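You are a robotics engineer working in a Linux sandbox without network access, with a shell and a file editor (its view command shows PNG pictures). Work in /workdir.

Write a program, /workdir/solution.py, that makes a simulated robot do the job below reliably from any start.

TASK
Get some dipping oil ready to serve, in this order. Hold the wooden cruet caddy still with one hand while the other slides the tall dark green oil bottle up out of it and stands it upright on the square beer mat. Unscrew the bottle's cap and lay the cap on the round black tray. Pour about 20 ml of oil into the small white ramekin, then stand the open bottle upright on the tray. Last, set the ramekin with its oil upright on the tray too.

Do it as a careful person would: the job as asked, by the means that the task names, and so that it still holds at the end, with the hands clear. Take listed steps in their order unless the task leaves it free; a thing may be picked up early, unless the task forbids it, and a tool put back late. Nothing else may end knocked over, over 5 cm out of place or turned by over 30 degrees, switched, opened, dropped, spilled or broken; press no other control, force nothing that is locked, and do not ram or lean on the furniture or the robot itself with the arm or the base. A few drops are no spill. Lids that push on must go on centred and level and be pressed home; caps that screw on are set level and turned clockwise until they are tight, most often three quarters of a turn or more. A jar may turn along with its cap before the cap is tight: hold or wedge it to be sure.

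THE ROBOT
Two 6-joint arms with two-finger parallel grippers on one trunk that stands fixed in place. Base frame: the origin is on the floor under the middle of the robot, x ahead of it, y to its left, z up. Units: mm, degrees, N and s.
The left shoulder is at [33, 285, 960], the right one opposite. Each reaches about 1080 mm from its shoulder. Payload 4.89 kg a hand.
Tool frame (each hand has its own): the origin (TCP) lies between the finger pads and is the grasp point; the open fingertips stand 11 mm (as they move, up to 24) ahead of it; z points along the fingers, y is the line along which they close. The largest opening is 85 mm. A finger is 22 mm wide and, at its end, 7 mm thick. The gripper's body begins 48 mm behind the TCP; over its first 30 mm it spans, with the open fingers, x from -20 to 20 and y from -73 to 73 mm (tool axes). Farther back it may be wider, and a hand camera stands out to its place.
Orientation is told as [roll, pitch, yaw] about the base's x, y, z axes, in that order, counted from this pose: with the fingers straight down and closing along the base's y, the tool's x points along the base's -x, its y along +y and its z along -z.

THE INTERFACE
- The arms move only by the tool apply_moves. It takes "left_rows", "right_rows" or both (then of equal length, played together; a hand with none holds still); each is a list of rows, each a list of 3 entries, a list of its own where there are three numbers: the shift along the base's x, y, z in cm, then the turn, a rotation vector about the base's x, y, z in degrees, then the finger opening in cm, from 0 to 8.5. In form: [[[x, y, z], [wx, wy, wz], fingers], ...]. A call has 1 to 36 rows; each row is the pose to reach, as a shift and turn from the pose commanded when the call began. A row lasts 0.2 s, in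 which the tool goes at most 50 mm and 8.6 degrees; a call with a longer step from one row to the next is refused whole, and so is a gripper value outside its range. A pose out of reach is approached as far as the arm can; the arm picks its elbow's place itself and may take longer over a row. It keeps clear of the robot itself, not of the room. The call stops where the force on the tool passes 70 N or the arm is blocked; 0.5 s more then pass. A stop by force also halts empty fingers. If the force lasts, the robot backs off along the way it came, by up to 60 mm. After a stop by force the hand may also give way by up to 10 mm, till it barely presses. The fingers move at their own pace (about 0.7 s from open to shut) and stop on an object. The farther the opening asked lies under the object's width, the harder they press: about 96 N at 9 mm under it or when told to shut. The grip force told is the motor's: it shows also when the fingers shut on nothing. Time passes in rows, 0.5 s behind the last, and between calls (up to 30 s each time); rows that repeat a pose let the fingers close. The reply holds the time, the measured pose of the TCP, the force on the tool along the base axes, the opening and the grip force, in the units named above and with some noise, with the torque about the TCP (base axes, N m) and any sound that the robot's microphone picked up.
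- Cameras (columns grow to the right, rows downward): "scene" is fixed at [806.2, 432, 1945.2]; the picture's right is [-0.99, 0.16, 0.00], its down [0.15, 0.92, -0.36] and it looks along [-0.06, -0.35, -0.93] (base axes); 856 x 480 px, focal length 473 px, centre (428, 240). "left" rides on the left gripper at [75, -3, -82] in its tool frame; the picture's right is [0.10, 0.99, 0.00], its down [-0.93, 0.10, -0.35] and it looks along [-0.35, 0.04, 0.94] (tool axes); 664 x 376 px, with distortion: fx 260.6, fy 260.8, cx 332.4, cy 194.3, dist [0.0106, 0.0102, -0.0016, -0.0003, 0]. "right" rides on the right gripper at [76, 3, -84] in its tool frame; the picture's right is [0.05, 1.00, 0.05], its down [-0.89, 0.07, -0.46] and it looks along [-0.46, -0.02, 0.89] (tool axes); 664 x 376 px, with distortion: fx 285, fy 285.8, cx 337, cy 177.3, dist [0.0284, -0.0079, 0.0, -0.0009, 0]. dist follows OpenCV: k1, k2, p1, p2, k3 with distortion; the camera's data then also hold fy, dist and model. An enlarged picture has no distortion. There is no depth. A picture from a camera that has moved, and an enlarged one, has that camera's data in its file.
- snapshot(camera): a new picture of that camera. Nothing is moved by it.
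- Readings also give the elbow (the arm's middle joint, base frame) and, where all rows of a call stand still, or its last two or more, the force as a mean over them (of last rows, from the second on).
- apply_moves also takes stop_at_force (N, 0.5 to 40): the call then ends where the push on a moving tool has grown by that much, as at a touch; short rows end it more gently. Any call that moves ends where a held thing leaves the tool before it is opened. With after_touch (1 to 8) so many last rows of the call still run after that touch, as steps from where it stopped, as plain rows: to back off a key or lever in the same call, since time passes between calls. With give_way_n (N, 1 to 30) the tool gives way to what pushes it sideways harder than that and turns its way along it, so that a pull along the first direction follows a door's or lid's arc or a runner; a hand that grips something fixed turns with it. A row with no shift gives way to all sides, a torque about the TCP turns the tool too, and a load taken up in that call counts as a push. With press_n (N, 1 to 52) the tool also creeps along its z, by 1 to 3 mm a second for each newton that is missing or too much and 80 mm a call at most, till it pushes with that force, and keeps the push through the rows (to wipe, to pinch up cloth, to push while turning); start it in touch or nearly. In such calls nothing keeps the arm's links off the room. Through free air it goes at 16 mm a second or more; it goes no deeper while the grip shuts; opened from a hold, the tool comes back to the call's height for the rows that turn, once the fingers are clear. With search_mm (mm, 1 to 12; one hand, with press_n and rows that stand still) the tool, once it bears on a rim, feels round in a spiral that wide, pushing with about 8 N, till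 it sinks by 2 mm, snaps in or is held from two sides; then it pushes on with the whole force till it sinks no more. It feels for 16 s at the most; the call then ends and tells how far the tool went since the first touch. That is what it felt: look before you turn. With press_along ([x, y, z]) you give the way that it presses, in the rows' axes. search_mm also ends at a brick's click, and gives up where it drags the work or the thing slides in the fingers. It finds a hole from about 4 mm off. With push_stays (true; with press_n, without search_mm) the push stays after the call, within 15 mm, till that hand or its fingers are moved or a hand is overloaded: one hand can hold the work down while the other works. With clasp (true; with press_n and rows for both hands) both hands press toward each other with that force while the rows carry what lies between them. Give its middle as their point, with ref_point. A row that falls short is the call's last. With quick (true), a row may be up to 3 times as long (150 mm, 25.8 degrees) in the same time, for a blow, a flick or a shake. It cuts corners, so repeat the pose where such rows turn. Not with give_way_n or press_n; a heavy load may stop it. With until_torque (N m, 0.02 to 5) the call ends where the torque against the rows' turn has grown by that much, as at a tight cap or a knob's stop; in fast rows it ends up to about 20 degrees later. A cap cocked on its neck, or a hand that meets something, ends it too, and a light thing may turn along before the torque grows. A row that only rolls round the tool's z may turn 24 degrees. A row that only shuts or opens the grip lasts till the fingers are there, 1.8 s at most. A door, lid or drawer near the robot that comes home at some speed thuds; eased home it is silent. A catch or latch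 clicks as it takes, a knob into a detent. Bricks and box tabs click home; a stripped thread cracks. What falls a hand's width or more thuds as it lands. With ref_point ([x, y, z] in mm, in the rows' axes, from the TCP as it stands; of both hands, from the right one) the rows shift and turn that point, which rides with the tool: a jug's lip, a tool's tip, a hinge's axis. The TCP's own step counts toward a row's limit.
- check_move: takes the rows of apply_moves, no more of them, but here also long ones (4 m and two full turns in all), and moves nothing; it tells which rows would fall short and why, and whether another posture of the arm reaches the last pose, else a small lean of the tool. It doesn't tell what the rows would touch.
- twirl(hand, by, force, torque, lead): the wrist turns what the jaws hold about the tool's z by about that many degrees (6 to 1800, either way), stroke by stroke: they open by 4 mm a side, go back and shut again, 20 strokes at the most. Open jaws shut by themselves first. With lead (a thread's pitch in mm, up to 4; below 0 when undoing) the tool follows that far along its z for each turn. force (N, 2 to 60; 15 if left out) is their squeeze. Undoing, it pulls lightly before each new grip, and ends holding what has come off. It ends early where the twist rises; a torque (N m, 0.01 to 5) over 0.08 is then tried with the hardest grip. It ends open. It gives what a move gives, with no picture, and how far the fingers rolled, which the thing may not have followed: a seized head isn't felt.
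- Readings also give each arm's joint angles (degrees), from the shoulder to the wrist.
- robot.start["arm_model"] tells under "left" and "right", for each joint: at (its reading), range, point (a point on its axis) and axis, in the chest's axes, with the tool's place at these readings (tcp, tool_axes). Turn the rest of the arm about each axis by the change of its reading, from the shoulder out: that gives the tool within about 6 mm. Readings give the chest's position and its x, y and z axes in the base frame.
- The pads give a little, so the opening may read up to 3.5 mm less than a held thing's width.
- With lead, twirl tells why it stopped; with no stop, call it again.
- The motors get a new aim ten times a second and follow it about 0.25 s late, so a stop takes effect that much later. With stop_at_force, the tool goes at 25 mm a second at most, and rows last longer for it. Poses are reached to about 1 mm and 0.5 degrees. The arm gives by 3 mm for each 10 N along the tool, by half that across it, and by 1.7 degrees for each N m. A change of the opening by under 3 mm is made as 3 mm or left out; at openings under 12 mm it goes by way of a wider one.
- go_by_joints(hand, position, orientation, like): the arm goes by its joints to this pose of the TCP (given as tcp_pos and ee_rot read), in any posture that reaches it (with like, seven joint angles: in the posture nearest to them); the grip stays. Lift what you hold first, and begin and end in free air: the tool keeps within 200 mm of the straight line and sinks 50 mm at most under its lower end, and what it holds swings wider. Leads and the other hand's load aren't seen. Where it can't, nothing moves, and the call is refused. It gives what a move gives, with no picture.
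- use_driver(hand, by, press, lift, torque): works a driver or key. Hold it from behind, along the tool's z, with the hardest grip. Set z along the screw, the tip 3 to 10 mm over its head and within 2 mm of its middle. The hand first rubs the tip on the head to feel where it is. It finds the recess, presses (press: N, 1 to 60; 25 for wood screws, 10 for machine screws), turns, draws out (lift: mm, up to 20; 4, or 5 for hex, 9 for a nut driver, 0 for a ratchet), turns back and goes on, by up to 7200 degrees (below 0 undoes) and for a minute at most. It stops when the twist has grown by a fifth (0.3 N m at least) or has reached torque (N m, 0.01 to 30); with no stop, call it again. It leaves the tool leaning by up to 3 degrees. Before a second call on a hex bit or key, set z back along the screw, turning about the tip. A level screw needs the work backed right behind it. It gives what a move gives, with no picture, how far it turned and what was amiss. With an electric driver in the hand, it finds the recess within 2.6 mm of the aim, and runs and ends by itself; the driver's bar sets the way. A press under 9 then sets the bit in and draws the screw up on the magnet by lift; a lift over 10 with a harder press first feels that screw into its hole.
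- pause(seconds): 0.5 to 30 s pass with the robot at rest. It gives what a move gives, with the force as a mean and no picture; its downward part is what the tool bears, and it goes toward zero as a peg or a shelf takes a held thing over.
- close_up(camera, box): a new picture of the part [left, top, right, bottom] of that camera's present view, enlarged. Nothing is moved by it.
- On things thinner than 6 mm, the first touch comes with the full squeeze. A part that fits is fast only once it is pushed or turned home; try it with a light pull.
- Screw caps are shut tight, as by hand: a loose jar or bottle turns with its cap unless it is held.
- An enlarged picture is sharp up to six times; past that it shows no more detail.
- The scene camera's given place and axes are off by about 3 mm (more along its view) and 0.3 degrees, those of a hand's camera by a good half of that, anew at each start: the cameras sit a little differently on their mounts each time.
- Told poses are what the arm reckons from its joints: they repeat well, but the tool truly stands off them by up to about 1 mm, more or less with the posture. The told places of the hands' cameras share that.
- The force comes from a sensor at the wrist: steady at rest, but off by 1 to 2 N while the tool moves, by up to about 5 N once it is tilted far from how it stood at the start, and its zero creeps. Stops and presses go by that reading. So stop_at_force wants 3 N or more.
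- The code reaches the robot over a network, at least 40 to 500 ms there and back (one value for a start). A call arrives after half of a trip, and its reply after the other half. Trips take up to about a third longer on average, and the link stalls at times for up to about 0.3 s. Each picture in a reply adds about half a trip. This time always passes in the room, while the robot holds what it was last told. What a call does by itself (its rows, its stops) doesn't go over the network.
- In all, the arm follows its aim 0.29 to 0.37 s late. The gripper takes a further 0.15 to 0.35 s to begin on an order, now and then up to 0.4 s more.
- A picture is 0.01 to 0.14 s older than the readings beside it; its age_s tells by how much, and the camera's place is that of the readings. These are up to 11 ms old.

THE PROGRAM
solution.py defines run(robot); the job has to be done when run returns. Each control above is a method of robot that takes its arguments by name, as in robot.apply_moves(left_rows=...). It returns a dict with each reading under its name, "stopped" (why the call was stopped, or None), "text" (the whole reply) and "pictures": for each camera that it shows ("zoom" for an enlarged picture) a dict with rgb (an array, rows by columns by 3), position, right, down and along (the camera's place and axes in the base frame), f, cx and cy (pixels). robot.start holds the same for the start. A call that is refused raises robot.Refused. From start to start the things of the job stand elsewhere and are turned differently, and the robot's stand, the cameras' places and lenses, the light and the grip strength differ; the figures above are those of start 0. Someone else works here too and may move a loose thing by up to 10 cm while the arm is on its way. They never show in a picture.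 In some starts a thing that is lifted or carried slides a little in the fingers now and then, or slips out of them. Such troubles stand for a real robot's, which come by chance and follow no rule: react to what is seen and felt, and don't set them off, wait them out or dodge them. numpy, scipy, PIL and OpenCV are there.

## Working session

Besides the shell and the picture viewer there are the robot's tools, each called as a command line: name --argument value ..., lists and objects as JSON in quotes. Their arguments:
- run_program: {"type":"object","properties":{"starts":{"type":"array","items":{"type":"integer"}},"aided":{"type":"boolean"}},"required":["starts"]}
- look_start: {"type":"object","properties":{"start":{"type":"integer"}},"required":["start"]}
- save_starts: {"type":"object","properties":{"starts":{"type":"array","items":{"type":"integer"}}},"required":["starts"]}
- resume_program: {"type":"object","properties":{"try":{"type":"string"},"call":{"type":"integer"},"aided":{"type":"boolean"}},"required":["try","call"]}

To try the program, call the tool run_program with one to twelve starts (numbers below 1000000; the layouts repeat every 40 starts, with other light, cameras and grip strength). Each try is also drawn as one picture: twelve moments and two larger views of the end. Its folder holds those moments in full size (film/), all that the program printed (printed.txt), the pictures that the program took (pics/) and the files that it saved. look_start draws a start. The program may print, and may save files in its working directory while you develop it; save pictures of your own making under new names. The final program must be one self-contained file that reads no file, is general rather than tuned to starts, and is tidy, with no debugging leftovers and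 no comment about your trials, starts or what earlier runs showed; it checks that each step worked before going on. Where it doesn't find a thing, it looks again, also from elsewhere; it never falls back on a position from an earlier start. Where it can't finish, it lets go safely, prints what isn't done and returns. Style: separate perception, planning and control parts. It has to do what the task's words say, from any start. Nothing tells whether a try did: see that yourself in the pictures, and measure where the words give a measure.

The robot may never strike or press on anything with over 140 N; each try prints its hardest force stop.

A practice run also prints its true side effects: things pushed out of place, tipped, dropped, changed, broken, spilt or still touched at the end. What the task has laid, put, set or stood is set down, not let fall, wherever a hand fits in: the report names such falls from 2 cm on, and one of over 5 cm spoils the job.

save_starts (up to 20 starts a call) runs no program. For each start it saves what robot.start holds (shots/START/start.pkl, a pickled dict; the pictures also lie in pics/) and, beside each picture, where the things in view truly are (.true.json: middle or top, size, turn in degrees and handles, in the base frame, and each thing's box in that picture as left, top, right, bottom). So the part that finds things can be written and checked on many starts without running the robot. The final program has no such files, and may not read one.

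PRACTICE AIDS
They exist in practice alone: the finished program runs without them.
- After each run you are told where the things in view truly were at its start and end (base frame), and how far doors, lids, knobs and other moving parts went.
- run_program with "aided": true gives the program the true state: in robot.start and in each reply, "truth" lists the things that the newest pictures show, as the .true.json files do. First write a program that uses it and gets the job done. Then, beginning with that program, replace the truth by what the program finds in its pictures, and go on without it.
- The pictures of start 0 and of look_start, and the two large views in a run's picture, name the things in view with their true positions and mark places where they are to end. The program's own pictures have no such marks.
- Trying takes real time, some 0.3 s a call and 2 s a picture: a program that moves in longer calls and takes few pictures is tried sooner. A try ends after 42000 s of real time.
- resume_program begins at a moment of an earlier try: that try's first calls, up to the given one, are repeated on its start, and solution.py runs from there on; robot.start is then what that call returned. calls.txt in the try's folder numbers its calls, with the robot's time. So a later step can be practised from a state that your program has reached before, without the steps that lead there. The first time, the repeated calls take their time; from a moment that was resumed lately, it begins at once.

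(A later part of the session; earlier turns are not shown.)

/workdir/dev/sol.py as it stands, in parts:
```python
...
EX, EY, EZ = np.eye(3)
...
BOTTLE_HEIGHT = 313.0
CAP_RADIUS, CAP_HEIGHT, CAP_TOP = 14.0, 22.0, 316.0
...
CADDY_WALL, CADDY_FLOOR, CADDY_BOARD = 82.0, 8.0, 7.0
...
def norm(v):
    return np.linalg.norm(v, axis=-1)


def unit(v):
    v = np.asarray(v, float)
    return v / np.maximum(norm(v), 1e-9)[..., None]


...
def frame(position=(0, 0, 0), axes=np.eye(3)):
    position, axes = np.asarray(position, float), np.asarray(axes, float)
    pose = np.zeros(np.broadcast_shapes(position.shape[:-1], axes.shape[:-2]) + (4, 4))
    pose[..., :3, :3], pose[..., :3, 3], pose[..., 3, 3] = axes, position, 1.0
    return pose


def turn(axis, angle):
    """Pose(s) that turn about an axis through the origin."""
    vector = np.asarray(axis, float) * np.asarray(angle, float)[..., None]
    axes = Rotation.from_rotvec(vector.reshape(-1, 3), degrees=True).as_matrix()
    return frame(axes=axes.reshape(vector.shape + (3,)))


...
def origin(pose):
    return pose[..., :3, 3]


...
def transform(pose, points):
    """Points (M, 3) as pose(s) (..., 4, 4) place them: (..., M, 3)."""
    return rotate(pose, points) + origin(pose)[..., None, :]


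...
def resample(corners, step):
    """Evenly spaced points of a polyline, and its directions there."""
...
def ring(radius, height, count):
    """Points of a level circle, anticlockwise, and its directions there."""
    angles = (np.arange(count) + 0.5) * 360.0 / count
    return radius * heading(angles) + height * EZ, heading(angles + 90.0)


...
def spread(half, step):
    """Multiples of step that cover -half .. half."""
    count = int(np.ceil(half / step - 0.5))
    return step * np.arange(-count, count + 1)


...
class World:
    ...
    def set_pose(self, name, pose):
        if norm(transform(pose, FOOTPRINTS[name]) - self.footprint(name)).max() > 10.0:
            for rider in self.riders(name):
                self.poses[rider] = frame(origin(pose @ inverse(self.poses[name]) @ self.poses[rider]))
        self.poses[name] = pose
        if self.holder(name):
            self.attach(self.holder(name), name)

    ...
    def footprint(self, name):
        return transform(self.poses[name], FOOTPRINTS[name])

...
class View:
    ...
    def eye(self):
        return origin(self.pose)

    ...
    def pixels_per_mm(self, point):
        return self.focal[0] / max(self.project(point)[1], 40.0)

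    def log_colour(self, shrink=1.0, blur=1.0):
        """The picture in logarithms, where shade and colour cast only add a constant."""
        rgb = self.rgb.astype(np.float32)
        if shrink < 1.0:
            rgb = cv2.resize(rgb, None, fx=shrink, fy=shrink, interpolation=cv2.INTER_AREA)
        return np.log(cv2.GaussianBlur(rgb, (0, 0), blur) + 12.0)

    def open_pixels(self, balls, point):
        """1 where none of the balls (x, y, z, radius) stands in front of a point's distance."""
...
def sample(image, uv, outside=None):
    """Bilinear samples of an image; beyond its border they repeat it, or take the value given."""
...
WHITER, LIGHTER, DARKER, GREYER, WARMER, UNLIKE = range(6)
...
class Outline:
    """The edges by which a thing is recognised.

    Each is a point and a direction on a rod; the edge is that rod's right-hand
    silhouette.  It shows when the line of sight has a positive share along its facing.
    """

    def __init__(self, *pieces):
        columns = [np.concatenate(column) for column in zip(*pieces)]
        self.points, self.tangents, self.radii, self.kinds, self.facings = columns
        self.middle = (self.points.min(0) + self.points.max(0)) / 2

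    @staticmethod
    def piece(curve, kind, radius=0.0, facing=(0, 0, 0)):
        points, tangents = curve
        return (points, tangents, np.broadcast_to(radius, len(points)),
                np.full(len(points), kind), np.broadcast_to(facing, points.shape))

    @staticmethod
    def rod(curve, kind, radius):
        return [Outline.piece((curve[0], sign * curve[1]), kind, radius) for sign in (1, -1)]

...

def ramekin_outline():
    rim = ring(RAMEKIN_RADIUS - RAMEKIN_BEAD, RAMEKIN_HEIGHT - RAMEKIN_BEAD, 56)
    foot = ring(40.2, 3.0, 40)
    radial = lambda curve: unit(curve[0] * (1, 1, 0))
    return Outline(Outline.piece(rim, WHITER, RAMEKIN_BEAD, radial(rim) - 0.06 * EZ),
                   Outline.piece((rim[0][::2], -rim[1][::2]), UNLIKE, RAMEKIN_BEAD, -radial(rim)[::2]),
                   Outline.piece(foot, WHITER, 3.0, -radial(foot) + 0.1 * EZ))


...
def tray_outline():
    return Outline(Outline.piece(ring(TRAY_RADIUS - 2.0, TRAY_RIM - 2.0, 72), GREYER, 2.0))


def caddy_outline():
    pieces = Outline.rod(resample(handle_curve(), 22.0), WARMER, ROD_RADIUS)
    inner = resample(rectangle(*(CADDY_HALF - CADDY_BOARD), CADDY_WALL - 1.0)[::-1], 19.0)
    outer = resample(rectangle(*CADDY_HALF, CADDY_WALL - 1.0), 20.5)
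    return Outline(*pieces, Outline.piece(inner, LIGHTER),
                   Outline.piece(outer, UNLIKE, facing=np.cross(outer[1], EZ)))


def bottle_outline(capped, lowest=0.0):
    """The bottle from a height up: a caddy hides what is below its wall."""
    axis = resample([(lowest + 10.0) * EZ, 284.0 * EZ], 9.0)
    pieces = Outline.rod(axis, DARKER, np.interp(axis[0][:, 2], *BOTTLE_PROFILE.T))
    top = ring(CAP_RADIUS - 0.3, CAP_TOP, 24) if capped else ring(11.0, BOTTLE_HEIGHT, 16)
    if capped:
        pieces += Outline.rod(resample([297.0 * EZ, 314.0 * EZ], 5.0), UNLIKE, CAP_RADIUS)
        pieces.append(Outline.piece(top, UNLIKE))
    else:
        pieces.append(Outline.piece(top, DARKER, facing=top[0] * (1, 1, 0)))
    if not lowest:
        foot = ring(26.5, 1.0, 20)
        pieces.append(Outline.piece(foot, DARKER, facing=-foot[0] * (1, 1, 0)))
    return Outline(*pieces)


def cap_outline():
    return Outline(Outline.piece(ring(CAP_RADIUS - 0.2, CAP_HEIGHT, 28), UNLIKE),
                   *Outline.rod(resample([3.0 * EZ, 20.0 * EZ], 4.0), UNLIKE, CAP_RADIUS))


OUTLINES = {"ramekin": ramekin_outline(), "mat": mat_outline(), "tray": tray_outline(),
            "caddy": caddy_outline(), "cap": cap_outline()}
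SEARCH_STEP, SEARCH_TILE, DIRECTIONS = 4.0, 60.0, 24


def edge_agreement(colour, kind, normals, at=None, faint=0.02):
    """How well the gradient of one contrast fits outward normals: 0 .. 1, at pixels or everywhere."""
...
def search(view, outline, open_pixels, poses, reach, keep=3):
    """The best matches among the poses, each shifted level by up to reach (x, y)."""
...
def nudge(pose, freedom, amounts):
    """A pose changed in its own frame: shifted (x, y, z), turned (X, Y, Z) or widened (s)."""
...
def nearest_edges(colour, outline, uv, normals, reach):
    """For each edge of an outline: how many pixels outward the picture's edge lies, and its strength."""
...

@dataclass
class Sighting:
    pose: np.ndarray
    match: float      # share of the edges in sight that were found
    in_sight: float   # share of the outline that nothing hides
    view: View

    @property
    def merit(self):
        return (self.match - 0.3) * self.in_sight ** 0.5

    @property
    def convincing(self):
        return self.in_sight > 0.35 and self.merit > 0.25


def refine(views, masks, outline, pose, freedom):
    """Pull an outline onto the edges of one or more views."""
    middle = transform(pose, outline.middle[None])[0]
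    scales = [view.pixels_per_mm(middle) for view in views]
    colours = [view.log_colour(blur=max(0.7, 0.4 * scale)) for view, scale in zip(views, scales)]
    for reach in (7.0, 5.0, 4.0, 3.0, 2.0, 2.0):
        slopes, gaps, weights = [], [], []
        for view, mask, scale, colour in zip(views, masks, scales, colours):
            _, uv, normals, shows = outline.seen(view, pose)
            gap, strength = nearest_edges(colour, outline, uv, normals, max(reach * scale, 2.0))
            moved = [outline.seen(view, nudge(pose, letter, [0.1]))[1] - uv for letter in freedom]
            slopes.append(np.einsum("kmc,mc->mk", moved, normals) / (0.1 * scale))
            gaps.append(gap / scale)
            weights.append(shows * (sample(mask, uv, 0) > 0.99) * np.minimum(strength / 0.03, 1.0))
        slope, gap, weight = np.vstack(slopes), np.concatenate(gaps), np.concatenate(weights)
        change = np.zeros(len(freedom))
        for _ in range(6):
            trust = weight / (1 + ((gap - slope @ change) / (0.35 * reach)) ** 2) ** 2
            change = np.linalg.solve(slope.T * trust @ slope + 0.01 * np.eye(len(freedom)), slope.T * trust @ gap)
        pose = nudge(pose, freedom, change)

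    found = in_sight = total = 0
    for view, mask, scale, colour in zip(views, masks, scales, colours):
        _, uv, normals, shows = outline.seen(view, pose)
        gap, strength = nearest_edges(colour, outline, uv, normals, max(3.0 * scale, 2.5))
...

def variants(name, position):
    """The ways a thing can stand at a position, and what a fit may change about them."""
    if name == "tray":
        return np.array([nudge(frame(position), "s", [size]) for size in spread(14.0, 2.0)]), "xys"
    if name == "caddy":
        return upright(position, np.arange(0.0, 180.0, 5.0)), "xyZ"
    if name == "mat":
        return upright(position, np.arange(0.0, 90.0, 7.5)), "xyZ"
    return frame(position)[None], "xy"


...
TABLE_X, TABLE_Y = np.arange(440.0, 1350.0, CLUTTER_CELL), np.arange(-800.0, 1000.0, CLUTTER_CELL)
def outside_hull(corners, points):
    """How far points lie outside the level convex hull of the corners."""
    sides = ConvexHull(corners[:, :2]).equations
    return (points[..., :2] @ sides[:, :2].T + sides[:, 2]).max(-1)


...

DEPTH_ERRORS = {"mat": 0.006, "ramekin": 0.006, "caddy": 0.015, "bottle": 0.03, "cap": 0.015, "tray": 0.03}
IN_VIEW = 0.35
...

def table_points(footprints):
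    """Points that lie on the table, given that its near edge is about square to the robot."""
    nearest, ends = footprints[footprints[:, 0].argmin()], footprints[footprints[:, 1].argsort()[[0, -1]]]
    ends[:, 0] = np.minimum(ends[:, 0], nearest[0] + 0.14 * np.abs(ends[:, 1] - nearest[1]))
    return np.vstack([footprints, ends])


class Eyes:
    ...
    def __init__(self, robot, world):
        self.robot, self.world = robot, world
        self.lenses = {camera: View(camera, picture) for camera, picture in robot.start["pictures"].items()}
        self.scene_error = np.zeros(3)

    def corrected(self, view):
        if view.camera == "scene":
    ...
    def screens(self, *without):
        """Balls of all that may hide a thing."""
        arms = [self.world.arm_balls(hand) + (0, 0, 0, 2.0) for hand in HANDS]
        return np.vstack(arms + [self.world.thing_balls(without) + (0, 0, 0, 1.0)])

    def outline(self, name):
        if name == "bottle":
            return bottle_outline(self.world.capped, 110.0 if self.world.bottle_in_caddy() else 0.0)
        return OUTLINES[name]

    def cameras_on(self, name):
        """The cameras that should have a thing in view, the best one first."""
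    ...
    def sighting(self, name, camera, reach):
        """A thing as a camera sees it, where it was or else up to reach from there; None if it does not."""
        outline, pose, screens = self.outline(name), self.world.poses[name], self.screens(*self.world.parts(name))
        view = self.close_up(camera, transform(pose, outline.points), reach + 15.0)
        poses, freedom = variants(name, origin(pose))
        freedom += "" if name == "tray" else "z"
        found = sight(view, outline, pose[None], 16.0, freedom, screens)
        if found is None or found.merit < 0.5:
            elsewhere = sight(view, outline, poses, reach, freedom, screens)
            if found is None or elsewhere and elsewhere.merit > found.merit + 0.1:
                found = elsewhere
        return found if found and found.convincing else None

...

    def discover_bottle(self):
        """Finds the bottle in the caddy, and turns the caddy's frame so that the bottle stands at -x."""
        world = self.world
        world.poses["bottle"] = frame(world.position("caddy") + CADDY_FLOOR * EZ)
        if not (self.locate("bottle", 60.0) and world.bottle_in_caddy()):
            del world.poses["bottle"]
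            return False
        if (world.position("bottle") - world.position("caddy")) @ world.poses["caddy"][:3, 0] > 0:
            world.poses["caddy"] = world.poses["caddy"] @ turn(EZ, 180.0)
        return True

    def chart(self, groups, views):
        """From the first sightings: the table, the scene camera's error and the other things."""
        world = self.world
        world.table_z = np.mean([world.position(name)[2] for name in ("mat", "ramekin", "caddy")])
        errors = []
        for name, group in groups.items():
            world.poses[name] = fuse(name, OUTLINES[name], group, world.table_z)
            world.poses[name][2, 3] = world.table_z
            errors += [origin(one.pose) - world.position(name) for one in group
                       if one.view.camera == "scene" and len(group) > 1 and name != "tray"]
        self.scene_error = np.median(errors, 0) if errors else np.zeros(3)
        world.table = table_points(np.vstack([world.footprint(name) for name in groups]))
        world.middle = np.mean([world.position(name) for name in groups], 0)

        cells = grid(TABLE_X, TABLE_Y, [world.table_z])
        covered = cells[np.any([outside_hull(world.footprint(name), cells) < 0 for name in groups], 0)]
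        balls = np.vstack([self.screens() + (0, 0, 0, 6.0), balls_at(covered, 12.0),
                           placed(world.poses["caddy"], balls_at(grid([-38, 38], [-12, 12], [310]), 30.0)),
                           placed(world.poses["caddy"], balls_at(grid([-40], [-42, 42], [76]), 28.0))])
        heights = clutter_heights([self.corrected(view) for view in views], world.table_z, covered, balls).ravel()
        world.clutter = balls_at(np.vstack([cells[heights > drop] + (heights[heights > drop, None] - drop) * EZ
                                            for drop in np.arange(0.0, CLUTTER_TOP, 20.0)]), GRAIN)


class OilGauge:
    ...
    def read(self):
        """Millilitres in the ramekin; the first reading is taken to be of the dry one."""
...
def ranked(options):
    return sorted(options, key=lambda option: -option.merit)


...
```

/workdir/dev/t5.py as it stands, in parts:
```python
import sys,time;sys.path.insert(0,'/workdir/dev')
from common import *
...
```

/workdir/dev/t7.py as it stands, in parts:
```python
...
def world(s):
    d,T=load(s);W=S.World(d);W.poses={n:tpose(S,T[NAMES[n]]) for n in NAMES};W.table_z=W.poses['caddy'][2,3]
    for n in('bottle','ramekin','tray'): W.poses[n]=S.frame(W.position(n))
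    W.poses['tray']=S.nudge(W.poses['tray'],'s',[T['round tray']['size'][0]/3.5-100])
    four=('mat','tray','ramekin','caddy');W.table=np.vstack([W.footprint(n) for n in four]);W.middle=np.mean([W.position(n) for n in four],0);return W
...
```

View /tmp/a.png

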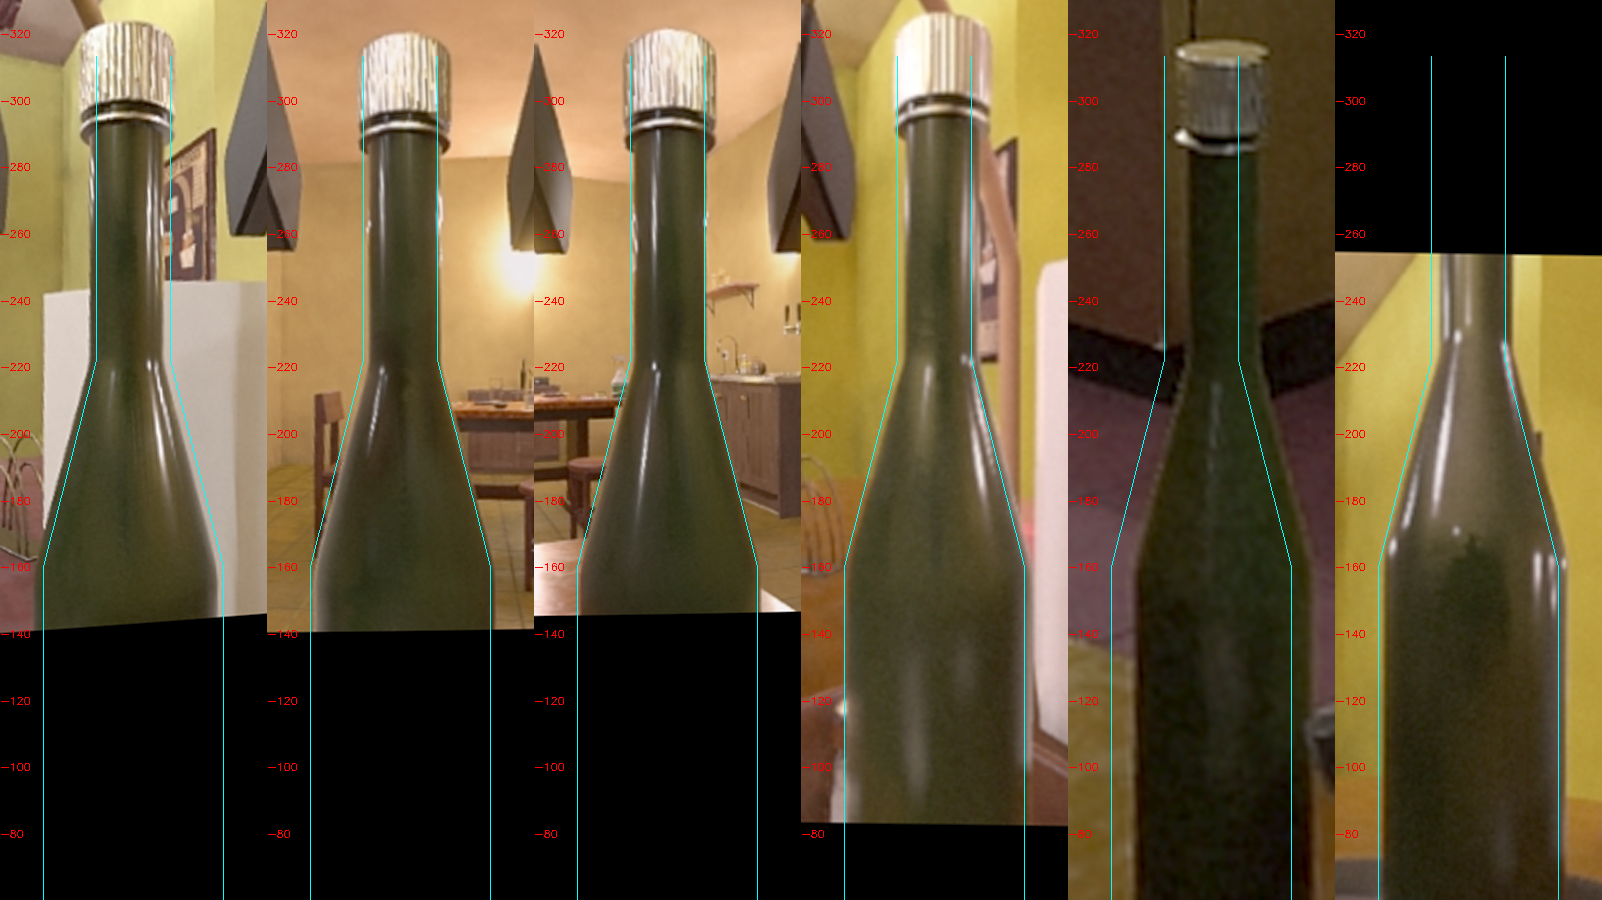

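```bash
cd /workdir && cp -r parts /tmp/parts_011 && cat > /tmp/ed.py <<'E'
import re
def sub(path, old, new, count=1):
    s=open(path).read()
    assert s.count(old)>=1, (path, old[:60])
    assert count!=1 or s.count(old)==1, ('many', old[:60])
    open(path,'w').write(s.replace(old,new))
def between(path, start, end, new):
    s=open(path).read();a=s.index(start);b=s.index(end,a) if end else len(s)
    open(path,'w').write(s[:a]+new+s[b:])
B,M,SEE,CL,EY,PL,CT,JB=['/workdir/parts/'+n+'.py' for n in('00_base','05_model','10_see','12_clutter','14_eyes','20_plan','30_control','40_job')]
E
cp /tmp/ed.py dev/ed.py; cat > /tmp/e1.py <<'E'
import sys;sys.path.insert(0,'/workdir/dev')
from ed import *
sub(SEE,'''    silhouette.  It shows when the line of sight has a positive share along its facing.
    """

    def __init__(self, *pieces):
''','''    silhouette.  It shows when the line of sight has a positive share along its facing.
    The roughness is how far the edges that a picture shows may lie off on the whole.
    """

    def __init__(self, *pieces, roughness=0.3):
        self.roughness = roughness
''')
sub(SEE,"72), GREYER, 2.0))","72), GREYER, 2.0), roughness=2.0)")
sub(SEE,"facing=np.cross(outer[1], EZ)))","facing=np.cross(outer[1], EZ)), roughness=1.0)")
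between(SEE,"    top = ring(CAP_RADIUS - 0.3","def cap_outline",'''    if capped:
        top = ring(CAP_RADIUS - 0.3, CAP_TOP, 16)
        pieces += Outline.rod(resample([297.0 * EZ, 314.0 * EZ], 5.0), UNLIKE, CAP_RADIUS)
        pieces += [Outline.piece(top, UNLIKE, facing=facing) for facing in (-EZ, -radial(top))]
    else:
        top = ring(11.0, BOTTLE_HEIGHT, 16)
        pieces.append(Outline.piece(top, DARKER, facing=radial(top)))
    if not lowest:
        foot = ring(26.5, 1.0, 20)
        pieces.append(Outline.piece(foot, DARKER, facing=-radial(foot)))
    return Outline(*pieces, roughness=0.8)


''')
sub(SEE,"    radial = lambda curve: unit(curve[0] * (1, 1, 0))\n","")
sub(SEE,"def ramekin_outline():",'''def radial(curve):
    return unit(curve[0] * (1, 1, 0))


def ramekin_outline():''')
between(SEE,"@dataclass\nclass Sighting","def variants",'''@dataclass
class Sighting:
    """Where a camera saw a thing or, with no camera, where it is remembered."""
    pose: np.ndarray
    doubt: np.ndarray       # covariance of the position
    match: float = 0.6      # share of the edges in sight that were found
    in_sight: float = 1.0   # share of the outline that nothing hides
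    camera: str = None

    @property
    def merit(self):
        return (self.match - 0.3) * self.in_sight ** 0.5

    @property
    def convincing(self):
        return self.in_sight > IN_VIEW and self.merit > 0.25


def edge_shifts(view, outline, pose, freedom):
    """By how many pixels each edge moves outward for a unit of each freedom."""
    _, uv, normals, _ = outline.seen(view, pose)
    moved = [outline.seen(view, nudge(pose, letter, [0.1]))[1] - uv for letter in freedom]
    return np.einsum("kmc,mc->mk", moved, normals) / 0.1


def refine(view, mask, outline, pose, freedom):
    """Pulls an outline onto the edges of a view."""
    middle = transform(pose, outline.middle[None])[0]
    scale = view.pixels_per_mm(middle)
    colour = view.log_colour(blur=max(0.7, 0.4 * scale))
    for reach in (7.0, 5.0, 4.0, 3.0, 2.0, 2.0):
        _, uv, normals, shows = outline.seen(view, pose)
        gap, strength = nearest_edges(colour, outline, uv, normals, max(reach * scale, 2.0))
        slope, gap = edge_shifts(view, outline, pose, freedom) / scale, gap / scale
        weight = shows * (sample(mask, uv, 0) > 0.99) * np.minimum(strength / 0.03, 1.0)
        change = np.zeros(len(freedom))
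        for _ in range(6):
            trust = weight / (1 + ((gap - slope @ change) / (0.35 * reach)) ** 2) ** 2
            change = np.linalg.solve(slope.T * trust @ slope + 0.01 * np.eye(len(freedom)), slope.T * trust @ gap)
        pose = nudge(pose, freedom, change)

    _, uv, normals, shows = outline.seen(view, pose)
    gap, strength = nearest_edges(colour, outline, uv, normals, max(3.0 * scale, 2.5))
    agreement = np.zeros(len(uv))
    for kind in np.unique(outline.kinds):
        own = outline.kinds == kind
        agreement[own] = edge_agreement(colour, kind, normals[own], (uv + gap[:, None] * normals)[own], 0.012)
    visible = shows & (sample(mask, uv, 0) > 0.99)
    found = visible & (strength > 0) & (np.abs(gap) < 0.5 + 1.2 * scale) & (agreement > 0.5)

    slope = edge_shifts(view, outline, pose, "xyz" + freedom.strip("xyz"))[found] / (outline.roughness * scale + 0.1)
    fit_doubt = np.linalg.inv(slope.T @ slope / max(shows.sum(), 1) + 1e-4 * np.eye(slope.shape[1]))[:3, :3]
    doubt = pose[:3, :3] @ fit_doubt @ pose[:3, :3].T + (1.5 + 0.003 * norm(middle - view.eye)) ** 2 * np.eye(3)
    return Sighting(pose, doubt, found.sum() / max(visible.sum(), 1), visible.sum() / max(shows.sum(), 1), view.camera)


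def sight(view, outline, poses, reach, freedom, balls):
    """The best fit of an outline at the first of the poses or near any; balls may hide parts of it."""
    mask = view.open_pixels(balls, transform(poses[0], outline.middle[None])[0])
    fits = [refine(view, mask, outline, pose, freedom) for pose in (poses[0], *search(view, outline, mask, poses, reach))]
    return max(fits, key=lambda fit: fit.merit)


''')
between(SEE,"def variants",None,'''def variants(name, pose):
    """The ways a thing can be turned where it stands, and what a fit may change about them."""
    if name == "caddy":
        return pose @ turn(EZ, np.arange(0.0, 180.0, 5.0)), "xyZ"
    if name == "mat":
        return pose @ turn(EZ, np.arange(0.0, 90.0, 7.5)), "xyZ"
    return pose[None], "xy"


''')
sub(SEE,"SEARCH_STEP, SEARCH_TILE, DIRECTIONS = 4.0, 60.0, 24\n","SEARCH_STEP, SEARCH_TILE, DIRECTIONS = 4.0, 60.0, 24\nIN_VIEW = 0.35      # the least share of an outline that has to show\n")
between(EY,"DEPTH_ERRORS","def table_points",'''ANYWHERE = np.diag([200.0, 200.0, 2.5]) ** 2     # the doubt about a thing of which only the height is known


def fuse(sightings):
    """The pose that best agrees with the sightings, turned like the first, and the doubt that is left."""
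    weights = np.linalg.inv([sighting.doubt for sighting in sightings])
    doubt = np.linalg.inv(weights.sum(0))
    position = doubt @ sum(weight @ origin(sighting.pose) for weight, sighting in zip(weights, sightings))
    return frame(position, sightings[0].pose[:3, :3]), doubt


def agreeing(sightings):
    """The strongest group of sightings that agree within their doubts, the best one first."""
    def agree(a, b):
        gap = origin(a.pose) - origin(b.pose)
        return gap @ np.linalg.solve(a.doubt + b.doubt, gap) < 3.2 ** 2

    groups = [[other for other in ranked(sightings) if agree(one, other)] for one in sightings if one.camera]
    return max(groups, key=lambda group: sum(sighting.merit for sighting in group), default=[])


''')
sub(EY,"        self.scene_error = np.zeros(3)\n","        self.scene_error = np.zeros(3)\n        self.doubts = {}\n")
between(EY,"        poses, freedom = variants(name, origin(pose))","    def discover_bottle",'''        poses, freedom = variants(name, pose)
        found = sight(view, outline, pose[None], 16.0, freedom + "z", screens)
        if found.merit < 0.5:
            elsewhere = sight(view, outline, poses, reach, freedom + "z", screens)
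            if elsewhere.merit > found.merit + 0.1:
                found = elsewhere
        return found if found.convincing else None

    def locate(self, name, reach=115.0, wanted=2):
        """Looks for a thing near where it was; returns the sightings that placed it."""
        before = self.world.poses[name]
        memory = Sighting(before, self.doubts.get(name, ANYWHERE) + 2.0 ** 2 * np.eye(3))
        sightings, group, seen = [memory], [], []
        for camera in self.cameras_on(name):
            if len(seen) < wanted:
                sightings += filter(None, [self.sighting(name, camera, reach)])
                group = agreeing(sightings)
                seen = [sighting for sighting in group if sighting.camera]
        if sum(sighting.merit for sighting in group) < 0.4:
            return []
        pose, self.doubts[name] = fuse(seen + [memory if len(group) > len(seen) else Sighting(before, ANYWHERE)])
        if name == "caddy" and pose[:3, 0] @ before[:3, 0] < 0:
            pose = pose @ turn(EZ, 180.0)
        self.world.set_pose(name, pose)
        return seen

    def scan(self, view, name):
        """Places anywhere on the table where a picture may show a thing, the likeliest first."""
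        middle = np.array([TABLE_X.mean(), TABLE_Y.mean(), self.world.table_z])
        poses, freedom = variants(name, frame(middle))
        if name == "tray":
            poses, freedom = np.array([nudge(poses[0], "s", [size]) for size in spread(14.0, 2.0)]), "xys"
        mask = view.open_pixels(self.screens(*self.world.poses), middle)
        fits = [refine(view, mask, OUTLINES[name], pose, freedom)
                for pose in search(view, OUTLINES[name], mask, poses, (np.ptp(TABLE_X) / 2, np.ptp(TABLE_Y) / 2), 6)]
        others = [self.world.footprint(other) for other in self.world.poses if other != name]
        return [fit.pose for fit in ranked(fits) if all(outside_hull(other, origin(fit.pose)) > 0 for other in others)]

    def discover(self, name, views):
        """Searches whole pictures for a thing and confirms it in close-ups; returns those sightings."""
        for view in views:
            for pose in self.scan(view, name):
                self.world.poses[name], self.doubts[name] = pose, np.diag([200.0, 200.0, 10.0]) ** 2
                group = self.locate(name, 30.0, 3)
                if sum(sighting.merit for sighting in group) > 0.55:
                    return group
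        self.world.poses.pop(name, None)
        return []

''')
sub(EY,'''        world.poses["bottle"] = frame(world.position("caddy") + CADDY_FLOOR * EZ)
''','''        world.poses["bottle"], self.doubts["bottle"] = frame(world.position("caddy") + CADDY_FLOOR * EZ), ANYWHERE
''')
between(EY,"            world.poses[name] = fuse(name, OUTLINES","        self.scene_error = np.median",'''            on_table = Sighting(frame((*world.position(name)[:2], world.table_z)), ANYWHERE * np.diag([1, 1, 0.1]))
            world.poses[name], self.doubts[name] = fuse(group + [on_table])
            errors += [origin(one.pose) - world.position(name) for one in group
                       if one.camera == "scene" and len(group) > 1 and name != "tray"]
''')
E
python /tmp/e1.py; cat dev/t4.py dev/t5.py; ls runs/010_start36/pics | grep png | tr '\n' ' '
```

```text
import sys,time;sys.path.insert(0,'/workdir/dev')
from common import *
import sol as S
ims=[]
for s in [0,4,13,36]:
    d,T=load(s);o=pickle.load(open(f'runs/010_start{s}/out.pkl','rb'));W=S.World(d);W.update(o['r'])
    for h in S.HANDS:
        a=W.arms[h];print(np.round([a.offset,a.upper,a.fore,a.link,a.tool],1),(a.posture(W.tools[h])[0]-np.delete(o['r'][h+'_joint angles'],2)).round(2))
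    row=[]
    for c in ('scene','left' if s in(0,13) else 'right'):
        v=S.View(c,o[c]);m=v.open_pixels(np.vstack([W.arm_balls(h) for h in S.HANDS]),np.array([900,0,-3000.]))
        im=(255*(v.rgb/255)**.7).astype(np.uint8);e=m!=cv2.erode(m,np.ones((3,3)));im[e]=(0,255,0);row.append(np.pad(im,((0,480-im.shape[0]),(0,0),(0,0))))
    ims.append(np.hstack(row))
cv2.imwrite('/tmp/a.png',np.vstack(ims[:3])[...,::-1])
import sys,time;sys.path.insert(0,'/workdir/dev')
from common import *
import sol as S
np.set_printoptions(linewidth=220,precision=1,suppress=True)
O=S.bottle_outline(True,110);G=[];ims=[]
for s in [0,4,9,11,13,15,18,24,34,36,38,39]:
    d,T=load(s);o=pickle.load(open(f'runs/010_start{s}/out.pkl','rb'));tp=tpose(S,T[NAMES['bottle']]);cp=tpose(S,T['cruet caddy']);line=f'{s:2d}'
    for c in ('scene','left','right'):
        v=S.View(c,o[c,'cruet caddy']);poses=S.frame(S.origin(cp)+[0,0,8])[None]
        f=S.sight(v,O,poses,60,'xyz',S.placed(cp,S.SOLIDS['caddy'][S.SOLIDS['caddy'][:,2]>100]))
        e=S.origin(f.pose)-S.origin(tp);r=S.unit(S.origin(tp)+O.middle-v.eye)
        line+=f' | lat {S.norm(e-(e@r)*r):4.1f} dep {e@r:5.1f} m {f.match:.2f} vis {f.in_sight:.2f}'
        sc=v.pixels_per_mm(S.origin(f.pose)+O.middle);col=v.log_colour(blur=max(.7,.4*sc))
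        _,uv,nn,sh=O.seen(v,f.pose);g,st=S.nearest_edges(col,O,uv,nn,3*sc);G.append(np.where(sh&(st>.01),g/sc,np.nan))
        if s in(4,13,11,36):
            im=draw(v,O,f.pose);h,w,_=im.shape;ims.append(cv2.resize(im[:,w//2-h//2:w//2+h//2],(400,400)))
    print(line)
print(np.nanmedian(np.array(G),0))
cv2.imwrite('/tmp/a.png',np.hstack([np.vstack(ims[i*3:i*3+3]) for i in range(4)])[...,::-1])
000_left.png 000_right.png 000_scene.png 002_scene.png 003_zoom.png 004_zoom.png 005_zoom.png 006_left.png 007_zoom.png 008_zoom.png 009_zoom.png 010_right.png 011_zoom.png 012_zoom.png 013_zoom.png 
```

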